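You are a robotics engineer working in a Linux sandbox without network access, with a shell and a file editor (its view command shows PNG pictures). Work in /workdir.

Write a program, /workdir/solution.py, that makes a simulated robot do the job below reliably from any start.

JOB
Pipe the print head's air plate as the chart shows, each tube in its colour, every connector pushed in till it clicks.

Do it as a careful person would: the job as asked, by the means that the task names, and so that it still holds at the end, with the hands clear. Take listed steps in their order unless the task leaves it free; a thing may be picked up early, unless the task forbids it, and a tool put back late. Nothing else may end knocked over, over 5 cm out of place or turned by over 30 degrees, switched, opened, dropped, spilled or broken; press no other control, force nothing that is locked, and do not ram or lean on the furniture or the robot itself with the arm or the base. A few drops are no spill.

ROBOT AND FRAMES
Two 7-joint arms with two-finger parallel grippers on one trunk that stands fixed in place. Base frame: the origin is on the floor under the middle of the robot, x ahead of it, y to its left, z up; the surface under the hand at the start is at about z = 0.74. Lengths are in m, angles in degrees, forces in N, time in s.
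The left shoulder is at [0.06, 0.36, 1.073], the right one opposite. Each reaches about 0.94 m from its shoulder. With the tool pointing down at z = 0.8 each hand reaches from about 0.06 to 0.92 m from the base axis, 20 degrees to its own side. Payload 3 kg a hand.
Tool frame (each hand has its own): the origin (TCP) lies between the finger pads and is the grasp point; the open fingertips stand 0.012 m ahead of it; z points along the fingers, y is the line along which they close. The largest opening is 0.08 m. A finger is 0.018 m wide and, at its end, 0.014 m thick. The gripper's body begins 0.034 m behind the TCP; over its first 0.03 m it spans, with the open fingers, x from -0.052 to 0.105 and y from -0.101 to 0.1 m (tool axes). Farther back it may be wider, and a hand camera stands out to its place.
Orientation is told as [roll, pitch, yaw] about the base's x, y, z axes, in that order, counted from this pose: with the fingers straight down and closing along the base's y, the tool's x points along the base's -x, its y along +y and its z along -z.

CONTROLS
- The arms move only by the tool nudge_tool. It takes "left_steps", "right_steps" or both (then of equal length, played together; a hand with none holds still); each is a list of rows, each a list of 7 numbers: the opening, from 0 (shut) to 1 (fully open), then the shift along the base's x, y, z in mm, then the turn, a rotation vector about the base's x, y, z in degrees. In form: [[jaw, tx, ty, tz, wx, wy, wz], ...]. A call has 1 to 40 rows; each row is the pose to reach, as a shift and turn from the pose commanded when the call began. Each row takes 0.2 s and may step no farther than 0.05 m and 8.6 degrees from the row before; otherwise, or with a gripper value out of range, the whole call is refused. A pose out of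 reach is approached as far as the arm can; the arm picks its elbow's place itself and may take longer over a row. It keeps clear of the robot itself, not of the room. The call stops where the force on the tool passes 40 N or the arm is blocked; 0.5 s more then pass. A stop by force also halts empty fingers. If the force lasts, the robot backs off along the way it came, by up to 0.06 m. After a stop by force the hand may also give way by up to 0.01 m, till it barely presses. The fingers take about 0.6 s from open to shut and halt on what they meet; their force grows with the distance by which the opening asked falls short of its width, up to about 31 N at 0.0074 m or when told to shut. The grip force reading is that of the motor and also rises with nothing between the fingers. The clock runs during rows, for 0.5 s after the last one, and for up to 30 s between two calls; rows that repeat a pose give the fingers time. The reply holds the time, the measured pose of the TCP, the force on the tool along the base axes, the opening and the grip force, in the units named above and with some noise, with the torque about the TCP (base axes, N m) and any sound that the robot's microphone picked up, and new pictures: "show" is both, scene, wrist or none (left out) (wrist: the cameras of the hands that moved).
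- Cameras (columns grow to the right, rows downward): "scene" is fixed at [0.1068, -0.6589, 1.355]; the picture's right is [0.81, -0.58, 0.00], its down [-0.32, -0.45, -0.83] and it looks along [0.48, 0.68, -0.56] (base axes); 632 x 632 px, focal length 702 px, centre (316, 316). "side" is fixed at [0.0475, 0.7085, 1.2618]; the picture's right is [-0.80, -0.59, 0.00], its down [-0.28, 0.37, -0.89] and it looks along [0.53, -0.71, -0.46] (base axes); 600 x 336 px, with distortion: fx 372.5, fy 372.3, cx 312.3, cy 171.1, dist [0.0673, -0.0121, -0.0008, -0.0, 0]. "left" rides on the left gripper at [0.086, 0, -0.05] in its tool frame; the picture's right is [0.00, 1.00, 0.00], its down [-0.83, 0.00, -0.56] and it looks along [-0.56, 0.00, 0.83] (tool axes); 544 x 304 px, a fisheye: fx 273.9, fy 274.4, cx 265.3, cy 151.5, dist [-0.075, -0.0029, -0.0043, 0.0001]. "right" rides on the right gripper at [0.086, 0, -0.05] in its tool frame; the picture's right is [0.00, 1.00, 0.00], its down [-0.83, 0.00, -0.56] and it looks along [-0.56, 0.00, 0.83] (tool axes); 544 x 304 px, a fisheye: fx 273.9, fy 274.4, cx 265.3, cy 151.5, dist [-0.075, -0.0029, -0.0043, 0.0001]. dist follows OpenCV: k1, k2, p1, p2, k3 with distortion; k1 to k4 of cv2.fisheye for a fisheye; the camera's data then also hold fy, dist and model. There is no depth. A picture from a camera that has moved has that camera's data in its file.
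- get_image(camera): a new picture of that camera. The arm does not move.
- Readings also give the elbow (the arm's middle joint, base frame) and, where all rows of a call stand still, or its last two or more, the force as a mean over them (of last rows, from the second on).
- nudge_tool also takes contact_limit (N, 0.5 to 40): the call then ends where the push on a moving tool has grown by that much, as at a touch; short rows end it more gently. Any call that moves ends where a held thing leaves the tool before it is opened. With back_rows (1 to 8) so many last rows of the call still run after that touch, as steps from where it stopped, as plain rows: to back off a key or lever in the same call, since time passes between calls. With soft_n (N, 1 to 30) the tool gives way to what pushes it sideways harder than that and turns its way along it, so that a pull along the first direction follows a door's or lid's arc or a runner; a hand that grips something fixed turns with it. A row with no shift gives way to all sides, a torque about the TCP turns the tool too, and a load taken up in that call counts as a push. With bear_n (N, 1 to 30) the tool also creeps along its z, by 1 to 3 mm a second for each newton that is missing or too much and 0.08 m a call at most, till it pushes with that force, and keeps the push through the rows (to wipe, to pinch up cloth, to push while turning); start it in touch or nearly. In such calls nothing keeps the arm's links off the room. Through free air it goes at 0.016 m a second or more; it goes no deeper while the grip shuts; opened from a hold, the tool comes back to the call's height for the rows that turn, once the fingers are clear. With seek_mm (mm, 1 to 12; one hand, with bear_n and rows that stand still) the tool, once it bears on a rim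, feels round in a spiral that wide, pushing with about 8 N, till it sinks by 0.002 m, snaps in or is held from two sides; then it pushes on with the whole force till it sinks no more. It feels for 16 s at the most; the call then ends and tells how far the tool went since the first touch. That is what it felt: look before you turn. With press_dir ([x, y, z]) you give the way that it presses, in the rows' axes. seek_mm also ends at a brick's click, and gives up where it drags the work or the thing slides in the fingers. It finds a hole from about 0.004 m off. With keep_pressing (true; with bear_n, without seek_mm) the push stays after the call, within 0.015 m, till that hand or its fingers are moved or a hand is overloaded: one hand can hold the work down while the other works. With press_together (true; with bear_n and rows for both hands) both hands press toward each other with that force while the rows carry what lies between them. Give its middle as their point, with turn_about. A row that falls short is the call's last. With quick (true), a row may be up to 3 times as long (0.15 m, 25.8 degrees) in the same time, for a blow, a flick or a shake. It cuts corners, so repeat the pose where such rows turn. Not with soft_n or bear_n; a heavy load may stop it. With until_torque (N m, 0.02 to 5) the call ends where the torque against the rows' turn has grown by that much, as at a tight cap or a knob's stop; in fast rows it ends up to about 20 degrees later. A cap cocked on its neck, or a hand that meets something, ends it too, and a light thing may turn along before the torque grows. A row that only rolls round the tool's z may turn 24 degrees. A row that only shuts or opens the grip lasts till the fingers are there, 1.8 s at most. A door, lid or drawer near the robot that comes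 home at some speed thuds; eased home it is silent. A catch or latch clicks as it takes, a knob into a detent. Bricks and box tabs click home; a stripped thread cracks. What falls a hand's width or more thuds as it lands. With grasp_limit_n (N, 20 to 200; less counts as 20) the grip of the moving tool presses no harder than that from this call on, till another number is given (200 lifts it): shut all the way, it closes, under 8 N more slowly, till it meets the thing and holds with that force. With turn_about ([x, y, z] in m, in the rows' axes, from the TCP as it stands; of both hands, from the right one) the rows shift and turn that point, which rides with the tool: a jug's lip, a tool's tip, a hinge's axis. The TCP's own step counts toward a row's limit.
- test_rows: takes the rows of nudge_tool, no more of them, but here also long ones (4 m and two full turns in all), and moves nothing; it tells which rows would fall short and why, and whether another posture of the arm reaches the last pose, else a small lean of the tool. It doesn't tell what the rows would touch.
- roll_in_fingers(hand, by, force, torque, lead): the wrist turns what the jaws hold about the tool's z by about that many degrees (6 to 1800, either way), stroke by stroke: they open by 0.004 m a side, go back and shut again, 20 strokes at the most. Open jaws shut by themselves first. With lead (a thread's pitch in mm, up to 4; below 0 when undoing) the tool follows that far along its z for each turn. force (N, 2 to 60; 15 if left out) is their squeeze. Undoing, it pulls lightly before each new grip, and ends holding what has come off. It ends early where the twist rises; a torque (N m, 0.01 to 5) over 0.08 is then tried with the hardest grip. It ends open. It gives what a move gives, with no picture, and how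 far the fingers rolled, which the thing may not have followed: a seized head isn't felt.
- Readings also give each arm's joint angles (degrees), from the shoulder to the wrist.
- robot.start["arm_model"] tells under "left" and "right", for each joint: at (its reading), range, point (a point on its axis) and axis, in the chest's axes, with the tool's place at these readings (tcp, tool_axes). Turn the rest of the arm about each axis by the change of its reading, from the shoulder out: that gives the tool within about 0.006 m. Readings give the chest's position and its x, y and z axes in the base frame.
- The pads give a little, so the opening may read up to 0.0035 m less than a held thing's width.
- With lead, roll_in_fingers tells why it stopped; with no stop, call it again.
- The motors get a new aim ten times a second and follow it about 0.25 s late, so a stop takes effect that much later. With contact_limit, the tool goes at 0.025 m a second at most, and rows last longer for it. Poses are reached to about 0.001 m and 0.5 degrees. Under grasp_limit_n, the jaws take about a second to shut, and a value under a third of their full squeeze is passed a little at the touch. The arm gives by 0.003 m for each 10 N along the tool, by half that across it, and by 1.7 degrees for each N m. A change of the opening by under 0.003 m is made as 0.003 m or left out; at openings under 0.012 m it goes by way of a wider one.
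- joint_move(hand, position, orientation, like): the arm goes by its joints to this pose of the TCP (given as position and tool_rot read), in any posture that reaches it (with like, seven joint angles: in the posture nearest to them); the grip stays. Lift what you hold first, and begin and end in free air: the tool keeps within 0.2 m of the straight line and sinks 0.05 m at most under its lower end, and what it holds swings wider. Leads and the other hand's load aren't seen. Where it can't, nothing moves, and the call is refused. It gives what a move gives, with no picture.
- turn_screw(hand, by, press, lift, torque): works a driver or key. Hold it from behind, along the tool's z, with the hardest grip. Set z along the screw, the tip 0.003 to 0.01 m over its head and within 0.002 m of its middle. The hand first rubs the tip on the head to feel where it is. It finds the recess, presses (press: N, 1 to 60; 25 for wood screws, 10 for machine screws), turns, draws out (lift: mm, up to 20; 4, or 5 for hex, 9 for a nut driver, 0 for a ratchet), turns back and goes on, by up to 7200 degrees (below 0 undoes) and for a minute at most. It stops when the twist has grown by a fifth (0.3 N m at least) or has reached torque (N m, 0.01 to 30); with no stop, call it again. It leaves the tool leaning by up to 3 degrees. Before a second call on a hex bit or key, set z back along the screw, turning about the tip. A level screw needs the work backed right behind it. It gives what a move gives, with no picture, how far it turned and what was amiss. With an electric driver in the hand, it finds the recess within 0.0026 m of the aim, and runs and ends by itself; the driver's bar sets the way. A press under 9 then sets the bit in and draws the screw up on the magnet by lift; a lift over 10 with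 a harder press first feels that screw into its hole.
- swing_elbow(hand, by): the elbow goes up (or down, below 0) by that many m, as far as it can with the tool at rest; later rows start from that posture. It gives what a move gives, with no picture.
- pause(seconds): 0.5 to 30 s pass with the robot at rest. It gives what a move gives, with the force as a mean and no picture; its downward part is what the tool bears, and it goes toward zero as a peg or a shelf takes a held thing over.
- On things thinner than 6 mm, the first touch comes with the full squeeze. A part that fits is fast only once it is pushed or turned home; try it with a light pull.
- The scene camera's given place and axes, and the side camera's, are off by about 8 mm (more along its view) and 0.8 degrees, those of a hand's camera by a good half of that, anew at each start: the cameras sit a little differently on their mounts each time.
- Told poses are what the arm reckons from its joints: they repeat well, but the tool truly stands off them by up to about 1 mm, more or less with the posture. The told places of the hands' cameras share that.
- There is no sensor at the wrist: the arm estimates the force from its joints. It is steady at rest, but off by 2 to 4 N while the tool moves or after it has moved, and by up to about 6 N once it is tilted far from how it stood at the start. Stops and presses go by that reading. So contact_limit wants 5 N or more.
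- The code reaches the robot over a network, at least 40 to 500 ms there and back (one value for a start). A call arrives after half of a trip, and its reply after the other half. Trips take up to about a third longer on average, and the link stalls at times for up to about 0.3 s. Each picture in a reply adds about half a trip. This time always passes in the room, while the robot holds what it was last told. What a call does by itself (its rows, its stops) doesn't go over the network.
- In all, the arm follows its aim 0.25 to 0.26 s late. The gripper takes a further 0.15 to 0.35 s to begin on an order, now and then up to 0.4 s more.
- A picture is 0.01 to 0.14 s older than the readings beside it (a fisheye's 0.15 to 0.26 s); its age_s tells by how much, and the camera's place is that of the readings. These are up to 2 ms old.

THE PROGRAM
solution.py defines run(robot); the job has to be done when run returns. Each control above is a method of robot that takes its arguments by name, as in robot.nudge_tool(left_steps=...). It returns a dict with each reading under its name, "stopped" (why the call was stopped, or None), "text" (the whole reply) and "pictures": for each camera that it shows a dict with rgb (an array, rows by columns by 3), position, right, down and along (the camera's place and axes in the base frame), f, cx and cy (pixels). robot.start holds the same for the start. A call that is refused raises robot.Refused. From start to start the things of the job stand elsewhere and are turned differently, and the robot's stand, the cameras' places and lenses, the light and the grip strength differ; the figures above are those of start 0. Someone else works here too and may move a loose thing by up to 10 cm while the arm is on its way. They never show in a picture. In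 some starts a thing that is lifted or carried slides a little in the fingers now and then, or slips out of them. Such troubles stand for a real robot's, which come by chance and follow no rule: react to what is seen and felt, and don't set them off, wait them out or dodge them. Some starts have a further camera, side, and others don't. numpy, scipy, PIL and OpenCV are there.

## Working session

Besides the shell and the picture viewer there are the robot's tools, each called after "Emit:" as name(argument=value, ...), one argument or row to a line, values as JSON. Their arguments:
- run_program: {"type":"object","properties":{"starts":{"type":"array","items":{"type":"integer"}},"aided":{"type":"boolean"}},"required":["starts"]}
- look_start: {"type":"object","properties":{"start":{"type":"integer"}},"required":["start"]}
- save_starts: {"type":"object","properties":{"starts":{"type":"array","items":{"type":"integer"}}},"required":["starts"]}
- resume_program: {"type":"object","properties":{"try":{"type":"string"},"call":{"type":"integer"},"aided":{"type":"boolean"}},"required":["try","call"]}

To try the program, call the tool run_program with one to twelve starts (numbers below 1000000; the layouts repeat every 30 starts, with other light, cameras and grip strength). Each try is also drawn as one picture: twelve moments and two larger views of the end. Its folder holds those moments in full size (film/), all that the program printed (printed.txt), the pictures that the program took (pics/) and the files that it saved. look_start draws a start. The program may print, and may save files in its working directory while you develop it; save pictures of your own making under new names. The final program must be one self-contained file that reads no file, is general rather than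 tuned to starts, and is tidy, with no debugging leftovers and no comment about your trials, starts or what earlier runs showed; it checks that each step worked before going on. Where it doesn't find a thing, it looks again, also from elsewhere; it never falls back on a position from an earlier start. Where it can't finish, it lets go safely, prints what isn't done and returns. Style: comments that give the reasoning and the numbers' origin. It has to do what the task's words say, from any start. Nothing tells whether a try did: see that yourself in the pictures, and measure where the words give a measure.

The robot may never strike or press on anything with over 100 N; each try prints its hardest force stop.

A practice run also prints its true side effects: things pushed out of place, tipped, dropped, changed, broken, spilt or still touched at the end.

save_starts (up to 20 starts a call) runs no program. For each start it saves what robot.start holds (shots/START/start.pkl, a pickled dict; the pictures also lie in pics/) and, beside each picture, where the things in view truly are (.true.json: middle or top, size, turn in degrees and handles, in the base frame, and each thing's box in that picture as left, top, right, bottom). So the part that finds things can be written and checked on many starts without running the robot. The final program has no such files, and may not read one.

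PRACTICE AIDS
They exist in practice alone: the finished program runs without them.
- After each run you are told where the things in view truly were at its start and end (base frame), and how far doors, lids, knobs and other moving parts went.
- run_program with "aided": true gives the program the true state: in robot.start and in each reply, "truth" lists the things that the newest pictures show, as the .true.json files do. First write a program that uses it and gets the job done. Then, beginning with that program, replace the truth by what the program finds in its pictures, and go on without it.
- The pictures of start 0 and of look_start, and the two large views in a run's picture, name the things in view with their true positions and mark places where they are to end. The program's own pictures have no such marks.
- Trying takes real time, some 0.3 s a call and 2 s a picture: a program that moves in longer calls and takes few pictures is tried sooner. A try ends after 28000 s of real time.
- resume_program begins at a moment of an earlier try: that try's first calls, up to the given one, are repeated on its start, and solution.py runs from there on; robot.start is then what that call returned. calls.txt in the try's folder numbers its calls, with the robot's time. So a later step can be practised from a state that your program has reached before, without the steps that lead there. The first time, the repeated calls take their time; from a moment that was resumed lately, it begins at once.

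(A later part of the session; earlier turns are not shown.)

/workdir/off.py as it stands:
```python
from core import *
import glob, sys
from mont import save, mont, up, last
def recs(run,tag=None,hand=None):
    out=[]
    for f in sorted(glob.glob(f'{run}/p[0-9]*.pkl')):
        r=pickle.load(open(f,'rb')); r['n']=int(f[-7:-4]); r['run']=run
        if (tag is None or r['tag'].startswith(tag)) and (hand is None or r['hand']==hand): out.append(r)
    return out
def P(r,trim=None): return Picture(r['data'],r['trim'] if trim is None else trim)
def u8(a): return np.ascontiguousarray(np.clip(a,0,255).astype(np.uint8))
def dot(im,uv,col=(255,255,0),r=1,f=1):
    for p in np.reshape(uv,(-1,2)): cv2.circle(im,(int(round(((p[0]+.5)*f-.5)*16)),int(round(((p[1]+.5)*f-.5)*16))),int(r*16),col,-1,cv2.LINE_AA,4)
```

View /workdir/v/end_060_0.png

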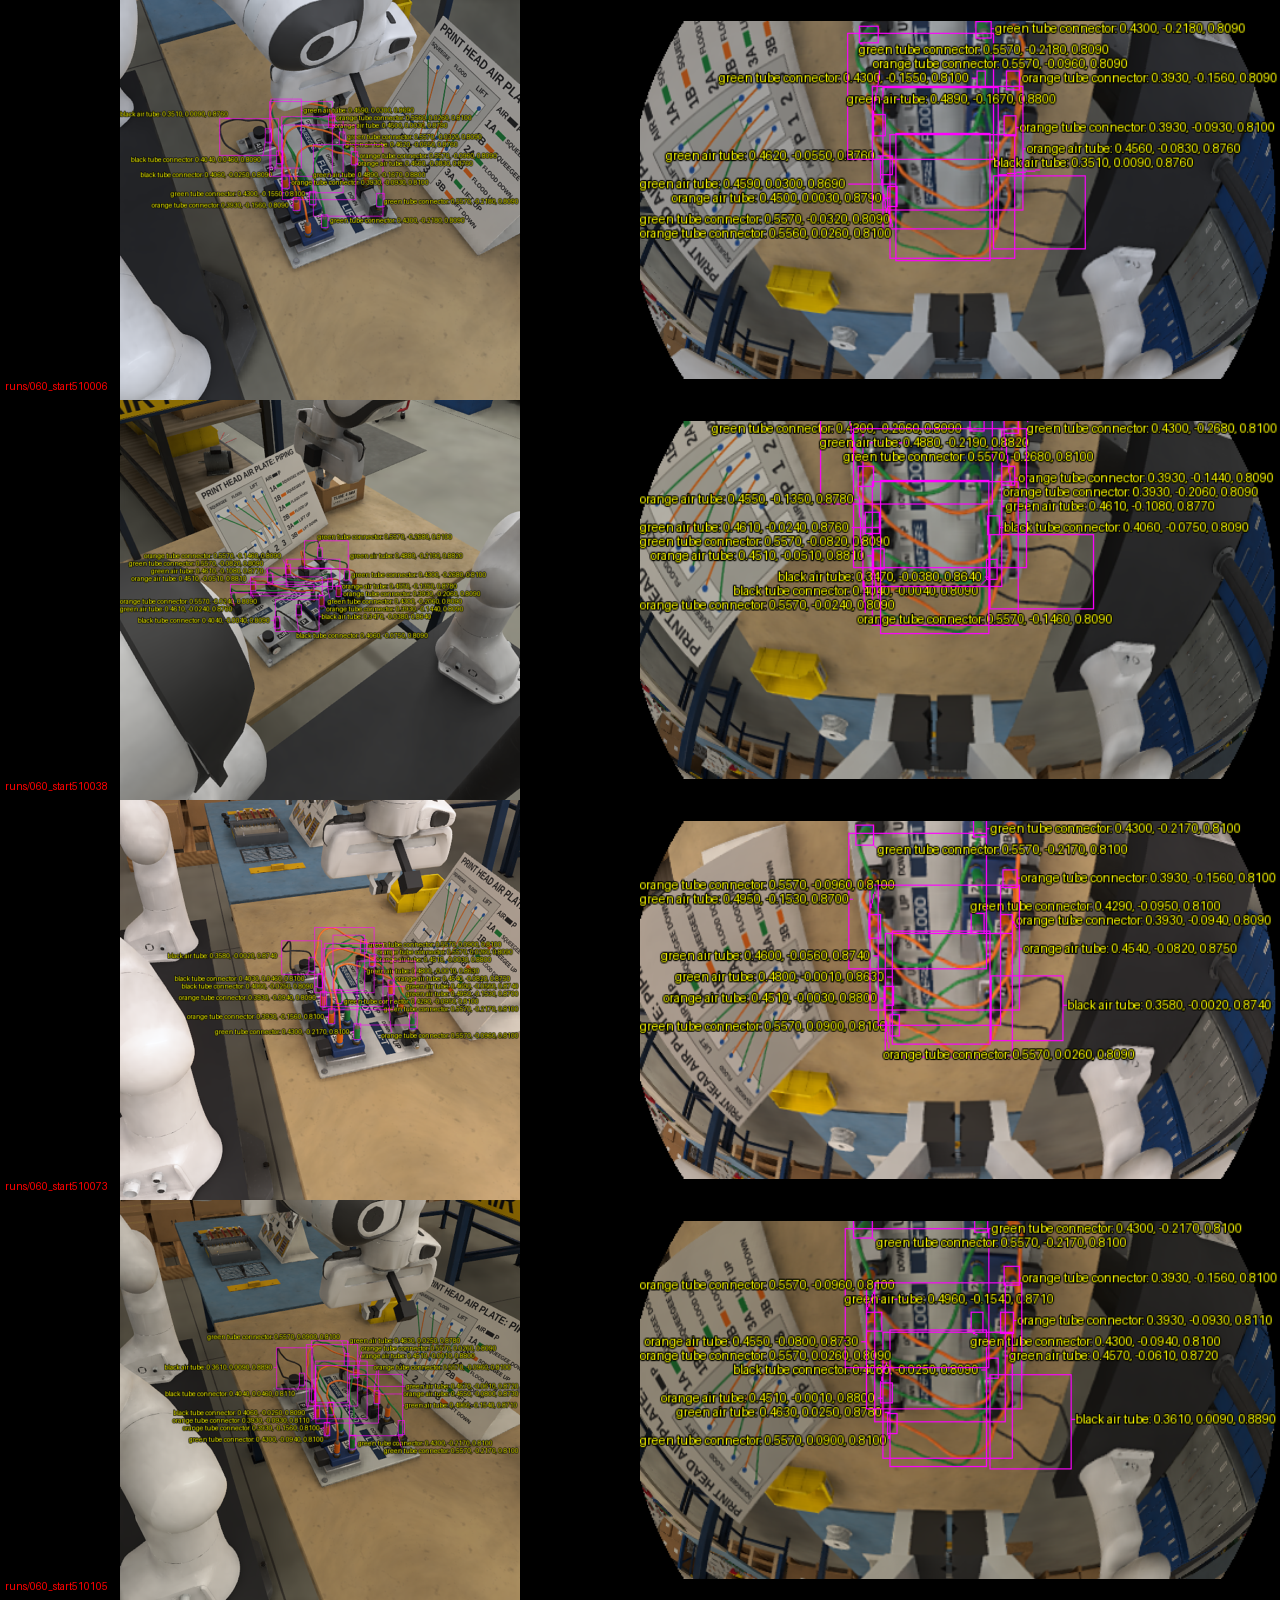

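View /workdir/v/end_060_1.png

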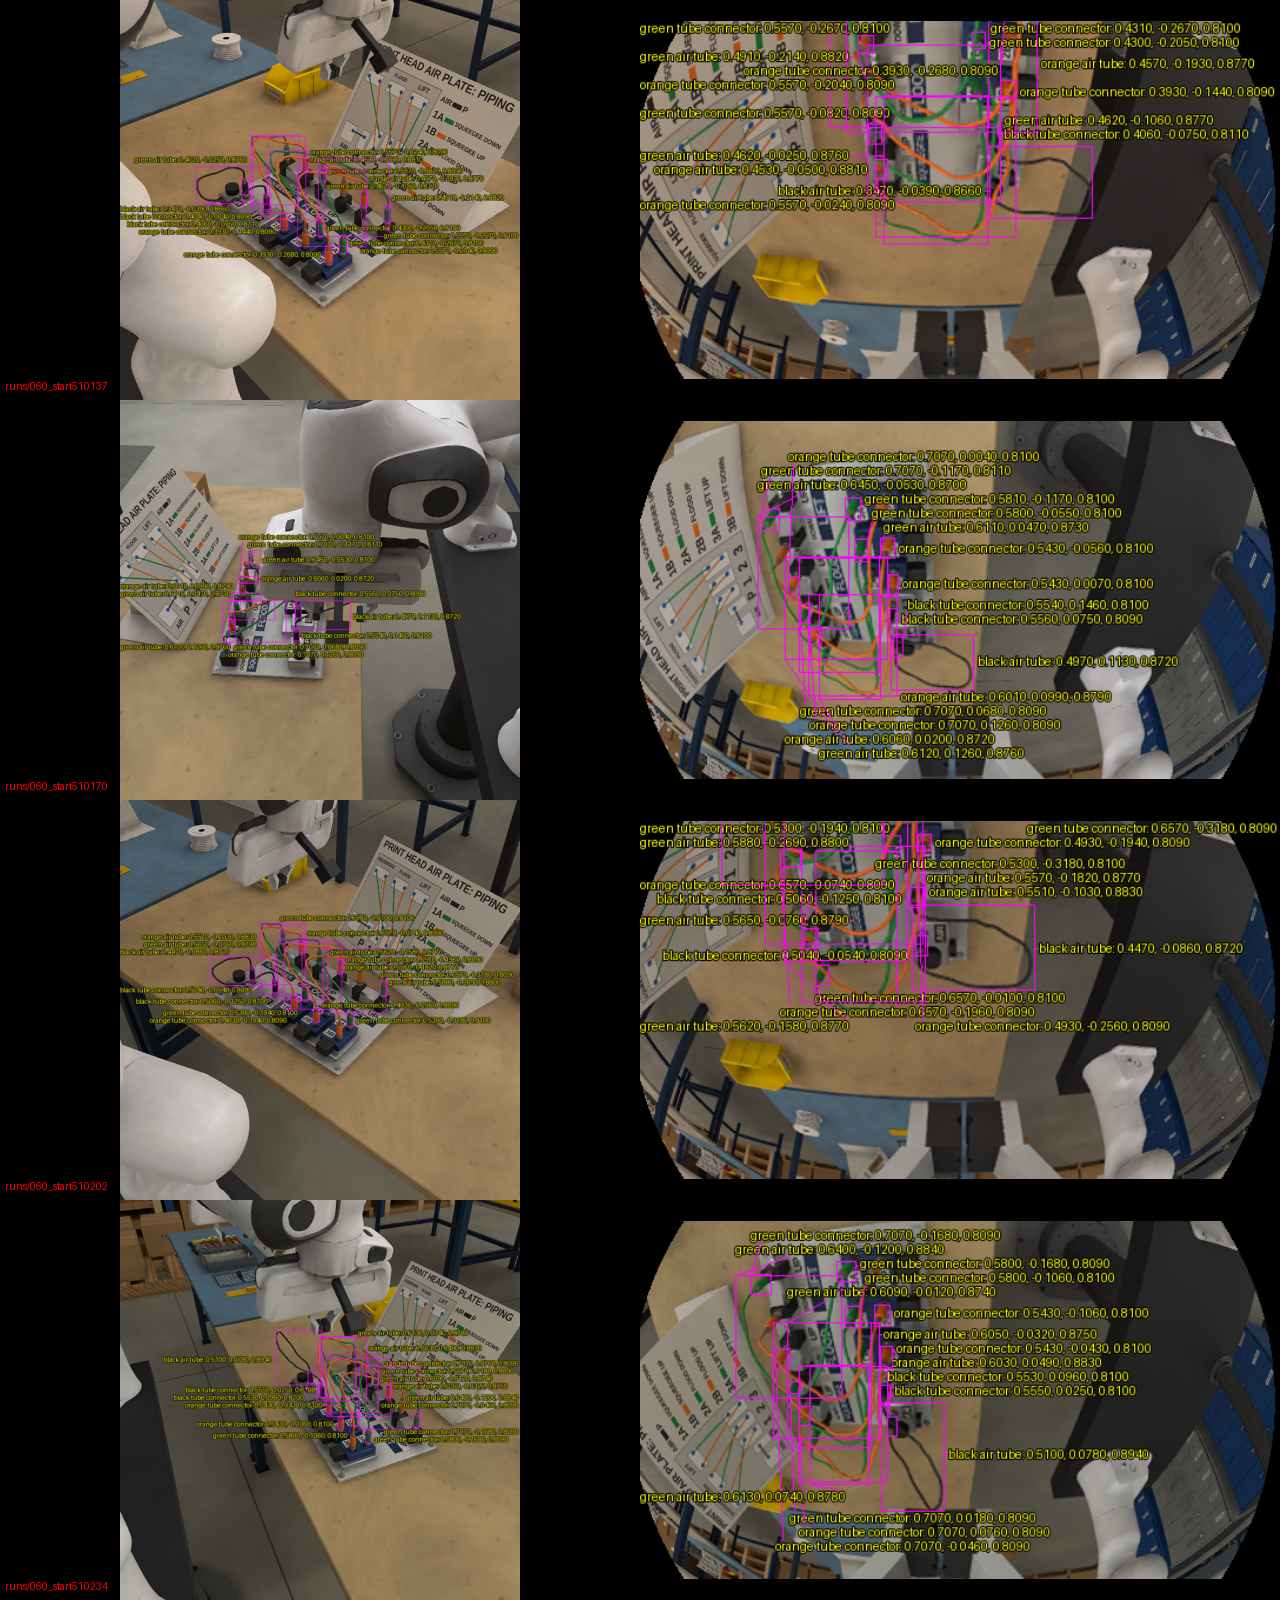

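View /workdir/v/end_060_2.png

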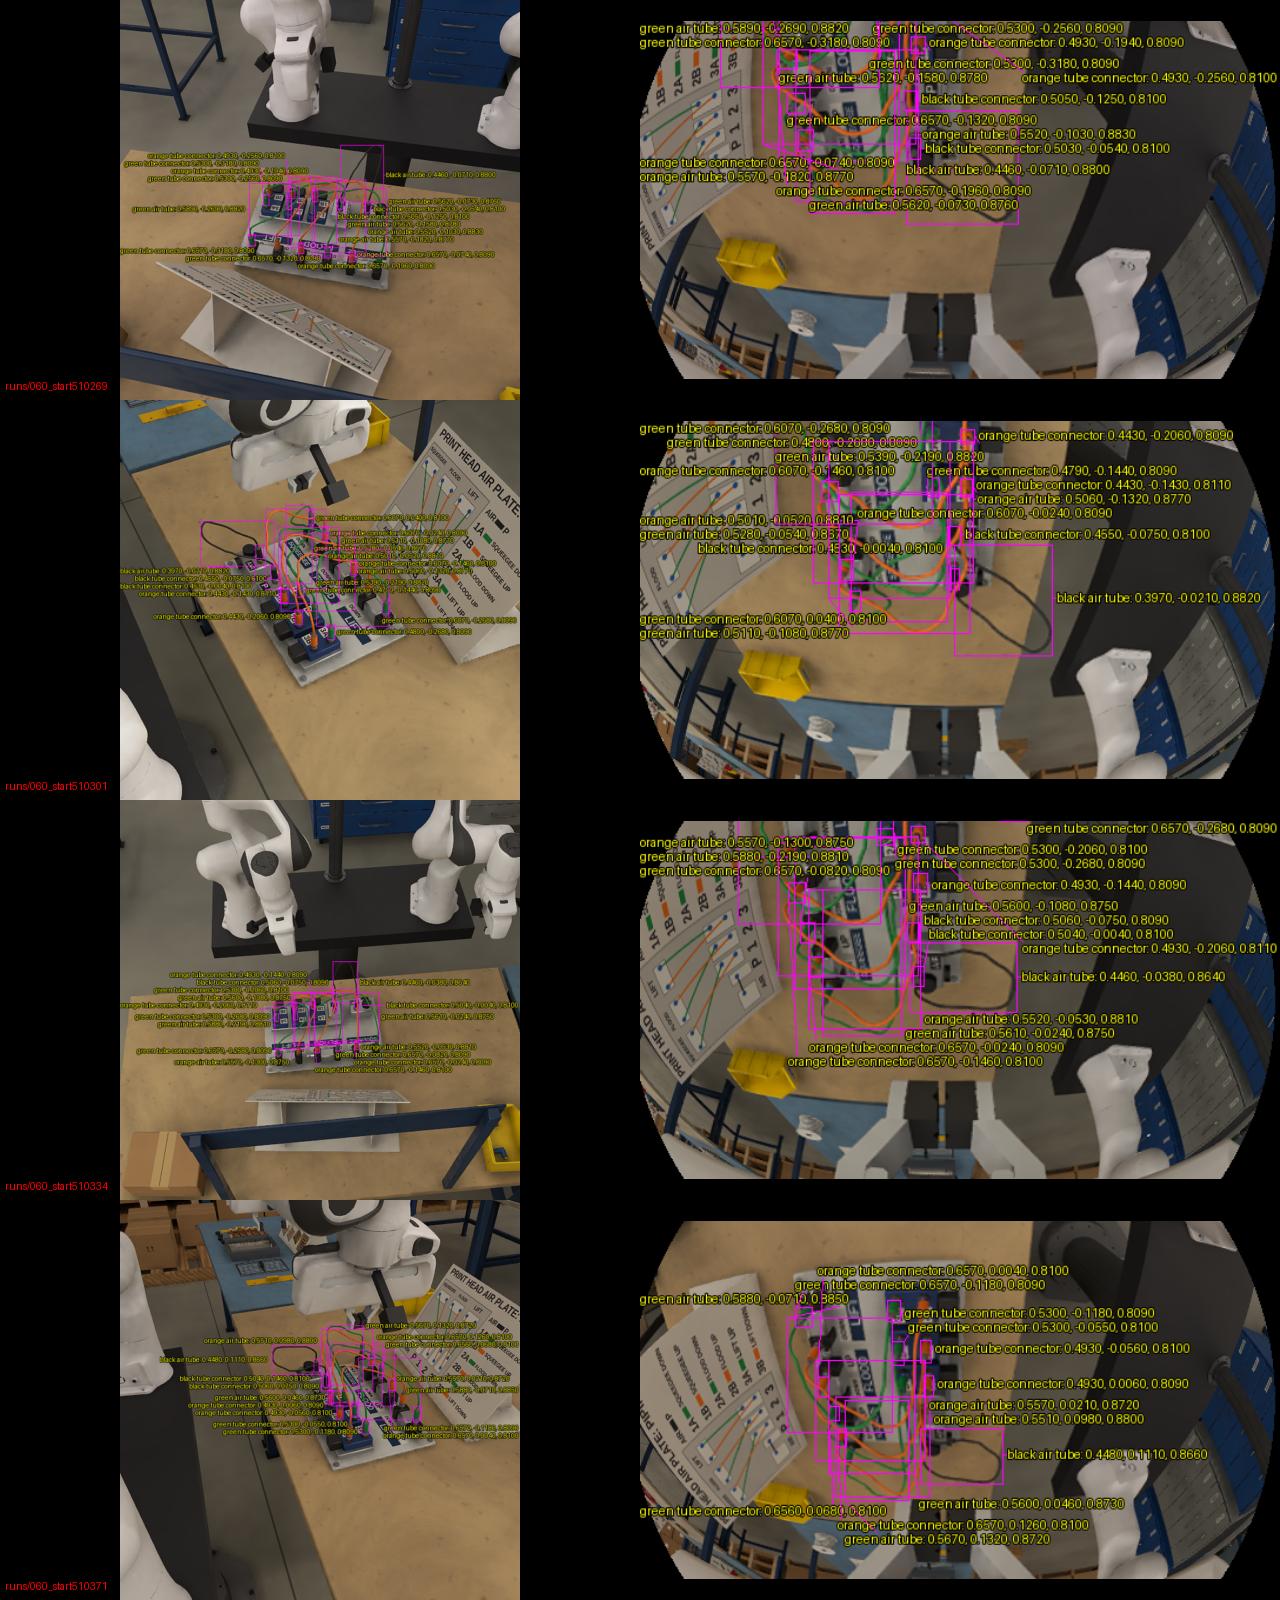

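```bash
cd /workdir && ls runs/060_start510006/film; ls runs/060_start510006/pics | wc -l; ls runs/060_start510006/pics | tail -8; cat t66.py | head -40; echo ------; cat t67.py | head -40; echo -----; cat t65.py; python -c "
from PIL import Image;import glob
for f in sorted(glob.glob('runs/060_start510006/film/11_*')): print(f, Image.open(f).size)"
```

```text
00_0s.png
01_35s.png
02_90s.png
03_135s.png
04_214s.png
05_298s.png
06_462s.png
07_637s.png
08_792s.png
09_931s.png
10_1153s.png
11_1323s.png
222
668_right.json
668_right.png
672_right.json
672_right.png
680_right.json
680_right.png
682_right.json
682_right.png
import sys,cv2,numpy as np,json
run=sys.argv[1]; names=sys.argv[2:]
ims=[]
for n in names:
    im=cv2.imread(f'{run}/pics/{n}_right.png')[104:,135:395]
    im=cv2.resize(im,None,fx=2,fy=2,interpolation=cv2.INTER_CUBIC)
    d=json.load(open(f'{run}/pics/{n}_right.json'))
    cv2.putText(im,f"{n} {np.round(d['position'],4).tolist()}",(5,18),0,0.55,(0,255,255),1)
    ims.append(im)
while len(ims)%3: ims.append(ims[0]*0)
cv2.imwrite('v/a.png',np.vstack([np.hstack(ims[i:i+3]) for i in range(0,len(ims),3)]))
------
from off import *
import json
def pics_of(run):
    L=[l.split() for l in open(run+'/calls.txt')]; L=[l for l in L if len(l)>3]
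    gi=[i+1 for i,l in enumerate(L) if l[3]=='get_image']
    allp=[f for f in sorted(glob.glob(run+'/pics/*.png'),key=lambda f:int(f.split('/')[-1].split('_')[0])) if not f.split('/')[-1].startswith('000')]
    return dict(zip(gi,allp))
def load(f):
    d=json.load(open(f[:-4]+'.json')); d['rgb']=cv2.imread(f)[...,::-1].copy(); return d
if __name__=='__main__':
    run='runs/053_start96'; ps=pics_of(run); o=[]
    for r in recs(run)[::9]:
        d=load(ps[r['n']]); h=r['hand']; ax=tool_axes(*r['reply'][h+'_tool_rot']); p=np.array(r['reply'][h+'_position'])
        told=np.array([d['right'],d['down'],d['along']]).T
        print(h,r['tag'],((np.array(d['position'])-p)@ax*1000).round(1),np.degrees(Rotation.from_matrix(ax.T@told).as_rotvec()).round(2))
-----
import sys,glob,json,numpy as np
run=sys.argv[1]; a,b=int(sys.argv[2]),int(sys.argv[3])
L=[l.split() for l in open(run+'/calls.txt')]
L=[l for l in L if len(l)>3]
t=np.array([float(l[1]) for l in L]); dt=np.r_[t[0],np.diff(t)]
gi=[i for i,l in enumerate(L) if l[3]=='get_image']
allp=[f for f in sorted(glob.glob(run+'/pics/*.json'),key=lambda f:int(f.split('/')[-1].split('_')[0])) if not f.split('/')[-1].startswith('000') and 'true' not in f]
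pic=dict(zip(gi,allp))
s=''
for i in range(a-1,min(b,len(L))):
    if i in pic: s+=f"\n[{i+1} t={t[i]} {pic[i].split('/')[-1][:-5]} {np.round(json.load(open(pic[i]))['position'],3).tolist()}] "
    else: s+=f"{L[i][3][0] if L[i][3]!='nudge_tool' else ''}{dt[i]:.1f} "
print(s)
runs/060_start510006/film/11_1323s.png (640, 400)
```

```bash
cd /workdir && sed -n 1,330p solution.py
```

```text
"""Pipes the print head's air plate: seven tubes, each with a push-in connector at either end.

The hand cameras find the plate by its blue collars and are trimmed on them. For each tube the left
hand gets a grip from which both connectors hang free, by way of the right hand if the tube lies on
that side. The right hand takes one connector after the other out of the air, measures it in its
fingers, and pushes it into its port till it clicks. Lengths are in m and angles in degrees.
"""
import contextlib

import cv2
import numpy as np
from scipy import ndimage
from scipy.optimize import least_squares
from scipy.spatial.transform import Rotation

UP = np.array([0.0, 0.0, 1.0])


# ---------------------------------------------------------------- geometry

def unit(vector):
    vector = np.asarray(vector, float)
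    return vector / np.linalg.norm(vector)


def level(bearing):
    """The level direction that lies so many degrees left of straight ahead."""
    return np.array([np.cos(np.radians(bearing)), np.sin(np.radians(bearing)), 0.0])


def bearing_of(vector):
    return np.degrees(np.arctan2(vector[1], vector[0]))


def angle_between(a, b):
    return np.degrees(np.arccos(np.clip(unit(a) @ unit(b), -1, 1)))


def turn(vector):
    """The matrix of a rotation vector in degrees."""
    return Rotation.from_rotvec(vector, degrees=True).as_matrix()


def turn_from(a, b):
    """The least rotation that takes the direction a to b."""
    axis = np.cross(unit(a), unit(b))
    return turn(axis / max(np.linalg.norm(axis), 1e-9) * angle_between(a, b))


def tool_axes(roll, pitch, yaw):
    """The tool's x, y and z as columns, from an orientation as the robot tells it."""
    return Rotation.from_euler("xyz", [roll, pitch, yaw], degrees=True).as_matrix() @ np.diag([-1.0, 1.0, -1.0])


# ---------------------------------------------------------------- cameras

LENS = np.array([0.086, 0.0, -0.051])       # a hand camera's place in its tool frame
SIGHT = unit([-0.56, 0.0, 0.83])            # and the way it looks


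class Picture:
    """A hand camera's picture. trim corrects the camera's told data: a shift (m) and a turn
    (rad) in the camera's own axes."""

    def __init__(self, data, trim):
        self.data = data
        self.rgb = data["rgb"].astype(np.float32)
        self.set_trim(trim)

    def set_trim(self, trim):
        data = self.data
        told = Rotation.from_matrix(np.array([data["right"], data["down"], data["along"]]).T)
        self.eye = np.array(data["position"]) + told.apply(trim[:3])
        self.axes = (told * Rotation.from_rotvec(trim[3:6])).as_matrix()
        self.focal = np.array([data["f"], data["fy"]])
        self.centre = np.array([data["cx"], data["cy"]])

    def bend(self, angle):
        """The fisheye's image radius, over the angle off its axis."""
        return np.polyval([*self.data["dist"][::-1], 1.0], angle * angle)

    def project(self, points):
        local = (np.asarray(points) - self.eye) @ self.axes
        radius = np.hypot(local[..., 0], local[..., 1]) + 1e-12
        angle = np.minimum(np.arctan2(radius, local[..., 2]), 1.45)
        return self.centre + self.focal * local[..., :2] * (angle * self.bend(angle) / radius)[..., None]

    def shows(self, points, margin=3):
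        """Whether points lie in the picture; its corners, past 62 degrees, are black."""
        rows, columns = self.rgb.shape[:2]
        pixel = self.project(points)
        sight = np.asarray(points) - self.eye
        ahead = sight @ self.axes[:, 2] > 0.47 * np.linalg.norm(sight, axis=-1)
        return ahead & np.all((pixel > margin) & (pixel < [columns - 1 - margin, rows - 1 - margin]), axis=-1)

    def sample(self, points, image=None):
        """The image (by default the colours) at a two-dimensional array of points."""
        pixel = self.project(points).astype(np.float32)
        return cv2.remap(self.rgb if image is None else image, pixel[..., 0], pixel[..., 1],
                         cv2.INTER_LINEAR, borderMode=cv2.BORDER_REPLICATE)


def level_grid(middle, half, step):
    """Points of a level plane round middle; rows run along x and columns along y."""
    x, y = (np.arange(-round(h / step), round(h / step) + 1) * step for h in np.broadcast_to(half, 2))
    return np.stack(np.broadcast_arrays(x[:, None], y[None, :], 0.0), axis=-1) + middle


def view_of(target, distance, axes):
    """The TCP at which a hand so turned has the target in the middle of its picture."""
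    return np.asarray(target) - axes @ (LENS + SIGHT * distance)


# ---------------------------------------------------------------- arms

class Trouble(Exception):
    """A step did not work."""


class Rig:
    """The two arms, with the newest readings and the trim of their cameras."""

    def __init__(self, robot):
        self.robot = robot
        self.reply = robot.start
        self.jaw = {hand: 1.0 for hand in ("left", "right")}
        self.trim = {hand: np.zeros(6) for hand in ("left", "right")}
        self.heard = ""         # the sounds since this was last emptied
        self.popped = False     # whether a connector has been heard to come out

    def take(self, reply):
        self.reply = reply
        sounds = " ".join(line for line in reply["text"].splitlines() if line.startswith("heard"))
        self.heard += sounds
        self.popped |= "pop" in sounds

    def place(self, hand):
        return np.array(self.reply[hand + "_position"])

    def axes(self, hand):
        return tool_axes(*self.reply[hand + "_tool_rot"])

    def joints(self, hand):
        return np.array(self.reply[hand + "_joint angles"])

    def force(self, hand):
        return np.array(self.reply[hand + "_ft_force"])

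    def opening(self, hand):
        return self.reply[hand + "_opening"]

    def move(self, goals, hold=0, stride=0.035, swing=8.0, **options):
        """Takes each hand of goals to its (place, axes) on a straight line, both together; None
        keeps either as it is. Rows are reckoned from the measured pose, so errors don't add up.
        stride (m) and swing (degrees) are a row's longest step. options go to nudge_tool and
        ask for a stop, so the move tells whether none came; without them a stop is trouble."""
        paths, count = {}, 1
        for hand, (place, axes) in goals.items():
            shift = np.zeros(3) if place is None else np.asarray(place) - self.place(hand)
            spin = np.zeros(3) if axes is None else Rotation.from_matrix(
                axes @ self.axes(hand).T).as_rotvec(degrees=True)
            count = max(count, int(np.ceil(max(np.linalg.norm(shift) / stride, np.linalg.norm(spin) / swing))))
            paths[hand] = np.r_[shift * 1000, spin]
        shares, done = [*np.arange(1, count + 1) / count] + [1.0] * hold, 0.0
        while shares:
            part, shares = shares[:40], shares[40:]
            steps = {hand + "_steps": [[self.jaw[hand], *(path * (share - done)).tolist()] for share in part]
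                     for hand, path in paths.items()}
            try:
                self.take(self.robot.nudge_tool(**steps, **options))
            except self.robot.Refused as refusal:
                raise Trouble(f"a move was refused: {refusal}") from refusal
            if self.reply["stopped"]:
                if not options:
                    raise Trouble("a move was stopped: " + self.reply["stopped"])
                return False
            done = part[-1]
        return True

    def go(self, hand, place=None, axes=None, **options):
        return self.move({hand: (place, axes)}, **options)

    def settle(self, hand, place, orientation, posture):
        """Goes to a pose, and there to a known posture, from which the elbow wanders off move by move."""
        self.go(hand, place, tool_axes(*orientation))
        if np.abs(self.joints(hand) - posture).max() > 8:
            with contextlib.suppress(self.robot.Refused):
                self.take(self.robot.joint_move(hand=hand, position=place, orientation=orientation,
                                                like=np.round(posture).tolist()))

    def raise_elbow(self, hand):
        """Near the other arm the robot may swing an elbow far out and down, and it stays there."""
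        if abs(self.joints(hand)[2]) > 45:
            with contextlib.suppress(self.robot.Refused):
                self.take(self.robot.swing_elbow(hand=hand, by=0.1))

    def set_jaw(self, hand, opening):
        """Opens or shuts the fingers to a width in m; a lone row lasts till they are there."""
        self.jaw[hand] = opening / 0.08
        self.go(hand, hold=3)

    def wait(self, seconds):
        self.take(self.robot.pause(seconds=seconds))

    def look(self, hand):
        """A picture from a hand at rest."""
        reply = self.robot.get_image(camera=hand)
        # The camera's told place and the TCP's reading disagree by a millimetre; moves go by the reading.
        data = reply["pictures"][hand] | {"position": self.place(hand) + self.axes(hand) @ LENS}
        return Picture(data, self.trim[hand])


# ---------------------------------------------------------------- the plate

TABLE = 0.74
COLLAR_TOP = TABLE + 0.056
# The ports' blue collars, (x, y) from the middle of the plate, as measured on it.
PORTS = {
    "AIR": (-0.0755, 0.1143), "P": (-0.0733, 0.0434),
    "1A": (-0.049, -0.0258), "1B": (-0.086, -0.0258),
    "2A": (-0.049, -0.0878), "2B": (-0.086, -0.0878),
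    "3A": (-0.049, -0.1498), "3B": (-0.086, -0.1498),
    "SQUEEGEE DOWN": (0.078, 0.1588), "SQUEEGEE UP": (0.078, 0.0948),
    "FLOOD DOWN": (0.078, 0.0368), "FLOOD UP": (0.078, -0.0272),
    "LIFT DOWN": (0.078, -0.0852), "LIFT UP": (0.078, -0.1492),
}


class Plate:
    """Where the plate lies: its middle at the collars' height, and its turn in degrees."""

    def __init__(self, middle, yaw):
        self.middle, self.yaw = np.array(middle, float), yaw

    def at(self, x, y, z=0.0):
        return self.middle + turn(UP * self.yaw) @ [x, y, z]

    def port(self, name):
        return self.at(*PORTS[name])

    def covers(self, point):
        return np.all(np.abs((point - self.middle) @ turn(UP * self.yaw))[:2] < (0.125, 0.175))


def blueness(picture, points):
    colours = picture.sample(points)
    return np.maximum(colours[..., 2] - colours[..., 0], 0) / picture.rgb.mean()


def disc(inner, outer, step, size):
    """A soft-edged ring on a square of pixels, as weights that sum to one."""
    offsets = np.arange(-size, size + 1) * step
    radius = np.hypot(offsets[:, None], offsets[None, :])
    ring = np.clip((outer - radius) / step + 0.5, 0, 1) * np.clip((radius - inner) / step + 0.5, 0, 1)
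    return (ring / ring.sum()).astype(np.float32)


def spot_plate(picture):
    """The plate roughly, from one picture: the place where its pattern of collars fits best."""
    step, margin = 0.001, 220
    grid = level_grid([0.56, -0.07, COLLAR_TOP], (0.36, 0.46), step)
    collar = disc(0.004, 0.007, step, 11) - disc(0.008, 0.011, step, 11)
    # Clipped, so that one very blue thing does not outweigh several collars.
    fit = np.clip(cv2.filter2D(blueness(picture, grid), -1, collar), 0, 0.2) * picture.shows(grid) / 0.2
    fit = np.pad(cv2.dilate(fit, np.ones((3, 3))), margin)
    rows, columns = grid.shape[:2]
    best_count, best = 8, None
    for yaw in range(-20, 21):
        offsets = np.round(np.array(list(PORTS.values())) @ turn(UP * yaw)[:2, :2].T / step).astype(int) + margin
        count = sum(fit[i:i + rows, j:j + columns] for i, j in offsets)
        count = cv2.blur(count, (3, 3))
        if count.max() > best_count:
            best_count, best = count.max(), Plate(grid[np.unravel_index(count.argmax(), count.shape)], yaw)
    return best


def find_collar(picture, guess, reach):
    """The centre of the collar's top near guess, on the level of guess, or None. The top is a
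    blue ring from 4 to 7 mm radius round a grey middle. Only its inner edge is matched, since
    the outer one melts into whatever lies behind it."""
    step, size = 0.00025, 23
    sight = picture.eye - guess
    pixel = np.linalg.norm(sight) / picture.focal[0]
    if not picture.shows(guess, margin=10) or unit(sight)[2] < 0.6:
        return None
    grid = level_grid(guess, reach + size * step, step)
    blue = blueness(picture, grid)
    mask = (disc(-1, 0.0056, step, size) > 0).astype(np.float32)
    ring = cv2.GaussianBlur(disc(0.0037, 0.0075, step, 2 * size), (0, 0), 1.2 * pixel / step)[size:-size, size:-size]
    ring = ring / ring.max()
    match = np.nan_to_num(cv2.matchTemplate(blue, ring, cv2.TM_CCOEFF_NORMED, mask=mask), posinf=0, neginf=0)
    centred = (ring - ring[mask > 0].mean()) * mask
    match[cv2.matchTemplate(blue, centred, cv2.TM_CCORR) < 0.15 * (centred ** 2).sum()] = 0
    i, j = np.unravel_index(match.argmax(), match.shape)
    around = match[max(i - 1, 0):i + 2, max(j - 1, 0):j + 2]
    if match[i, j] < 0.8 or around.shape != (3, 3) or not around.all():
        return None
    peak = [(a - c) / (2 * (a - 2 * b + c)) for a, b, c in (around[:, 1], around[1])]
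    return grid[i + size, j + size] + np.r_[peak, 0] * step


def calibrate(rig, plate, pictures):
    """Fits the plate's pose and both cameras' trims to the collars in all pictures. The hands are
    turned differently in each, which tells an error of a camera's mount from one of the plate."""
    hands = list(pictures)
    prior = np.array([0.005] * 3 + [0.01] * 3)     # about how far a camera is off
    state = np.r_[plate.middle, plate.yaw, np.concatenate([rig.trim[hand] for hand in hands])]

    def apply(state):
        for k, hand in enumerate(hands):
            rig.trim[hand] = state[4 + 6 * k:10 + 6 * k].copy()
            for picture in pictures[hand]:
                picture.set_trim(rig.trim[hand])
        return Plate(state[:3], state[3])

    def misfit(state):
        fitted = apply(state)
        errors = [picture.project(fitted.port(name)) - pixel for picture, name, pixel in seen]
        return np.concatenate(errors + [0.3 * rig.trim[hand] / prior for hand in hands])

    for reach in (0.016, 0.005, 0.003):
        plate, seen = apply(state), []
        for picture in sum(pictures.values(), []):
            for name in PORTS:
                centre = find_collar(picture, plate.port(name), reach)
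                if centre is not None:
                    seen.append((picture, name, picture.project(centre)))
        if len(seen) < 5 * sum(map(len, pictures.values())):
            return None
        result = least_squares(misfit, state, loss="soft_l1", f_scale=0.5, x_scale="jac")
```

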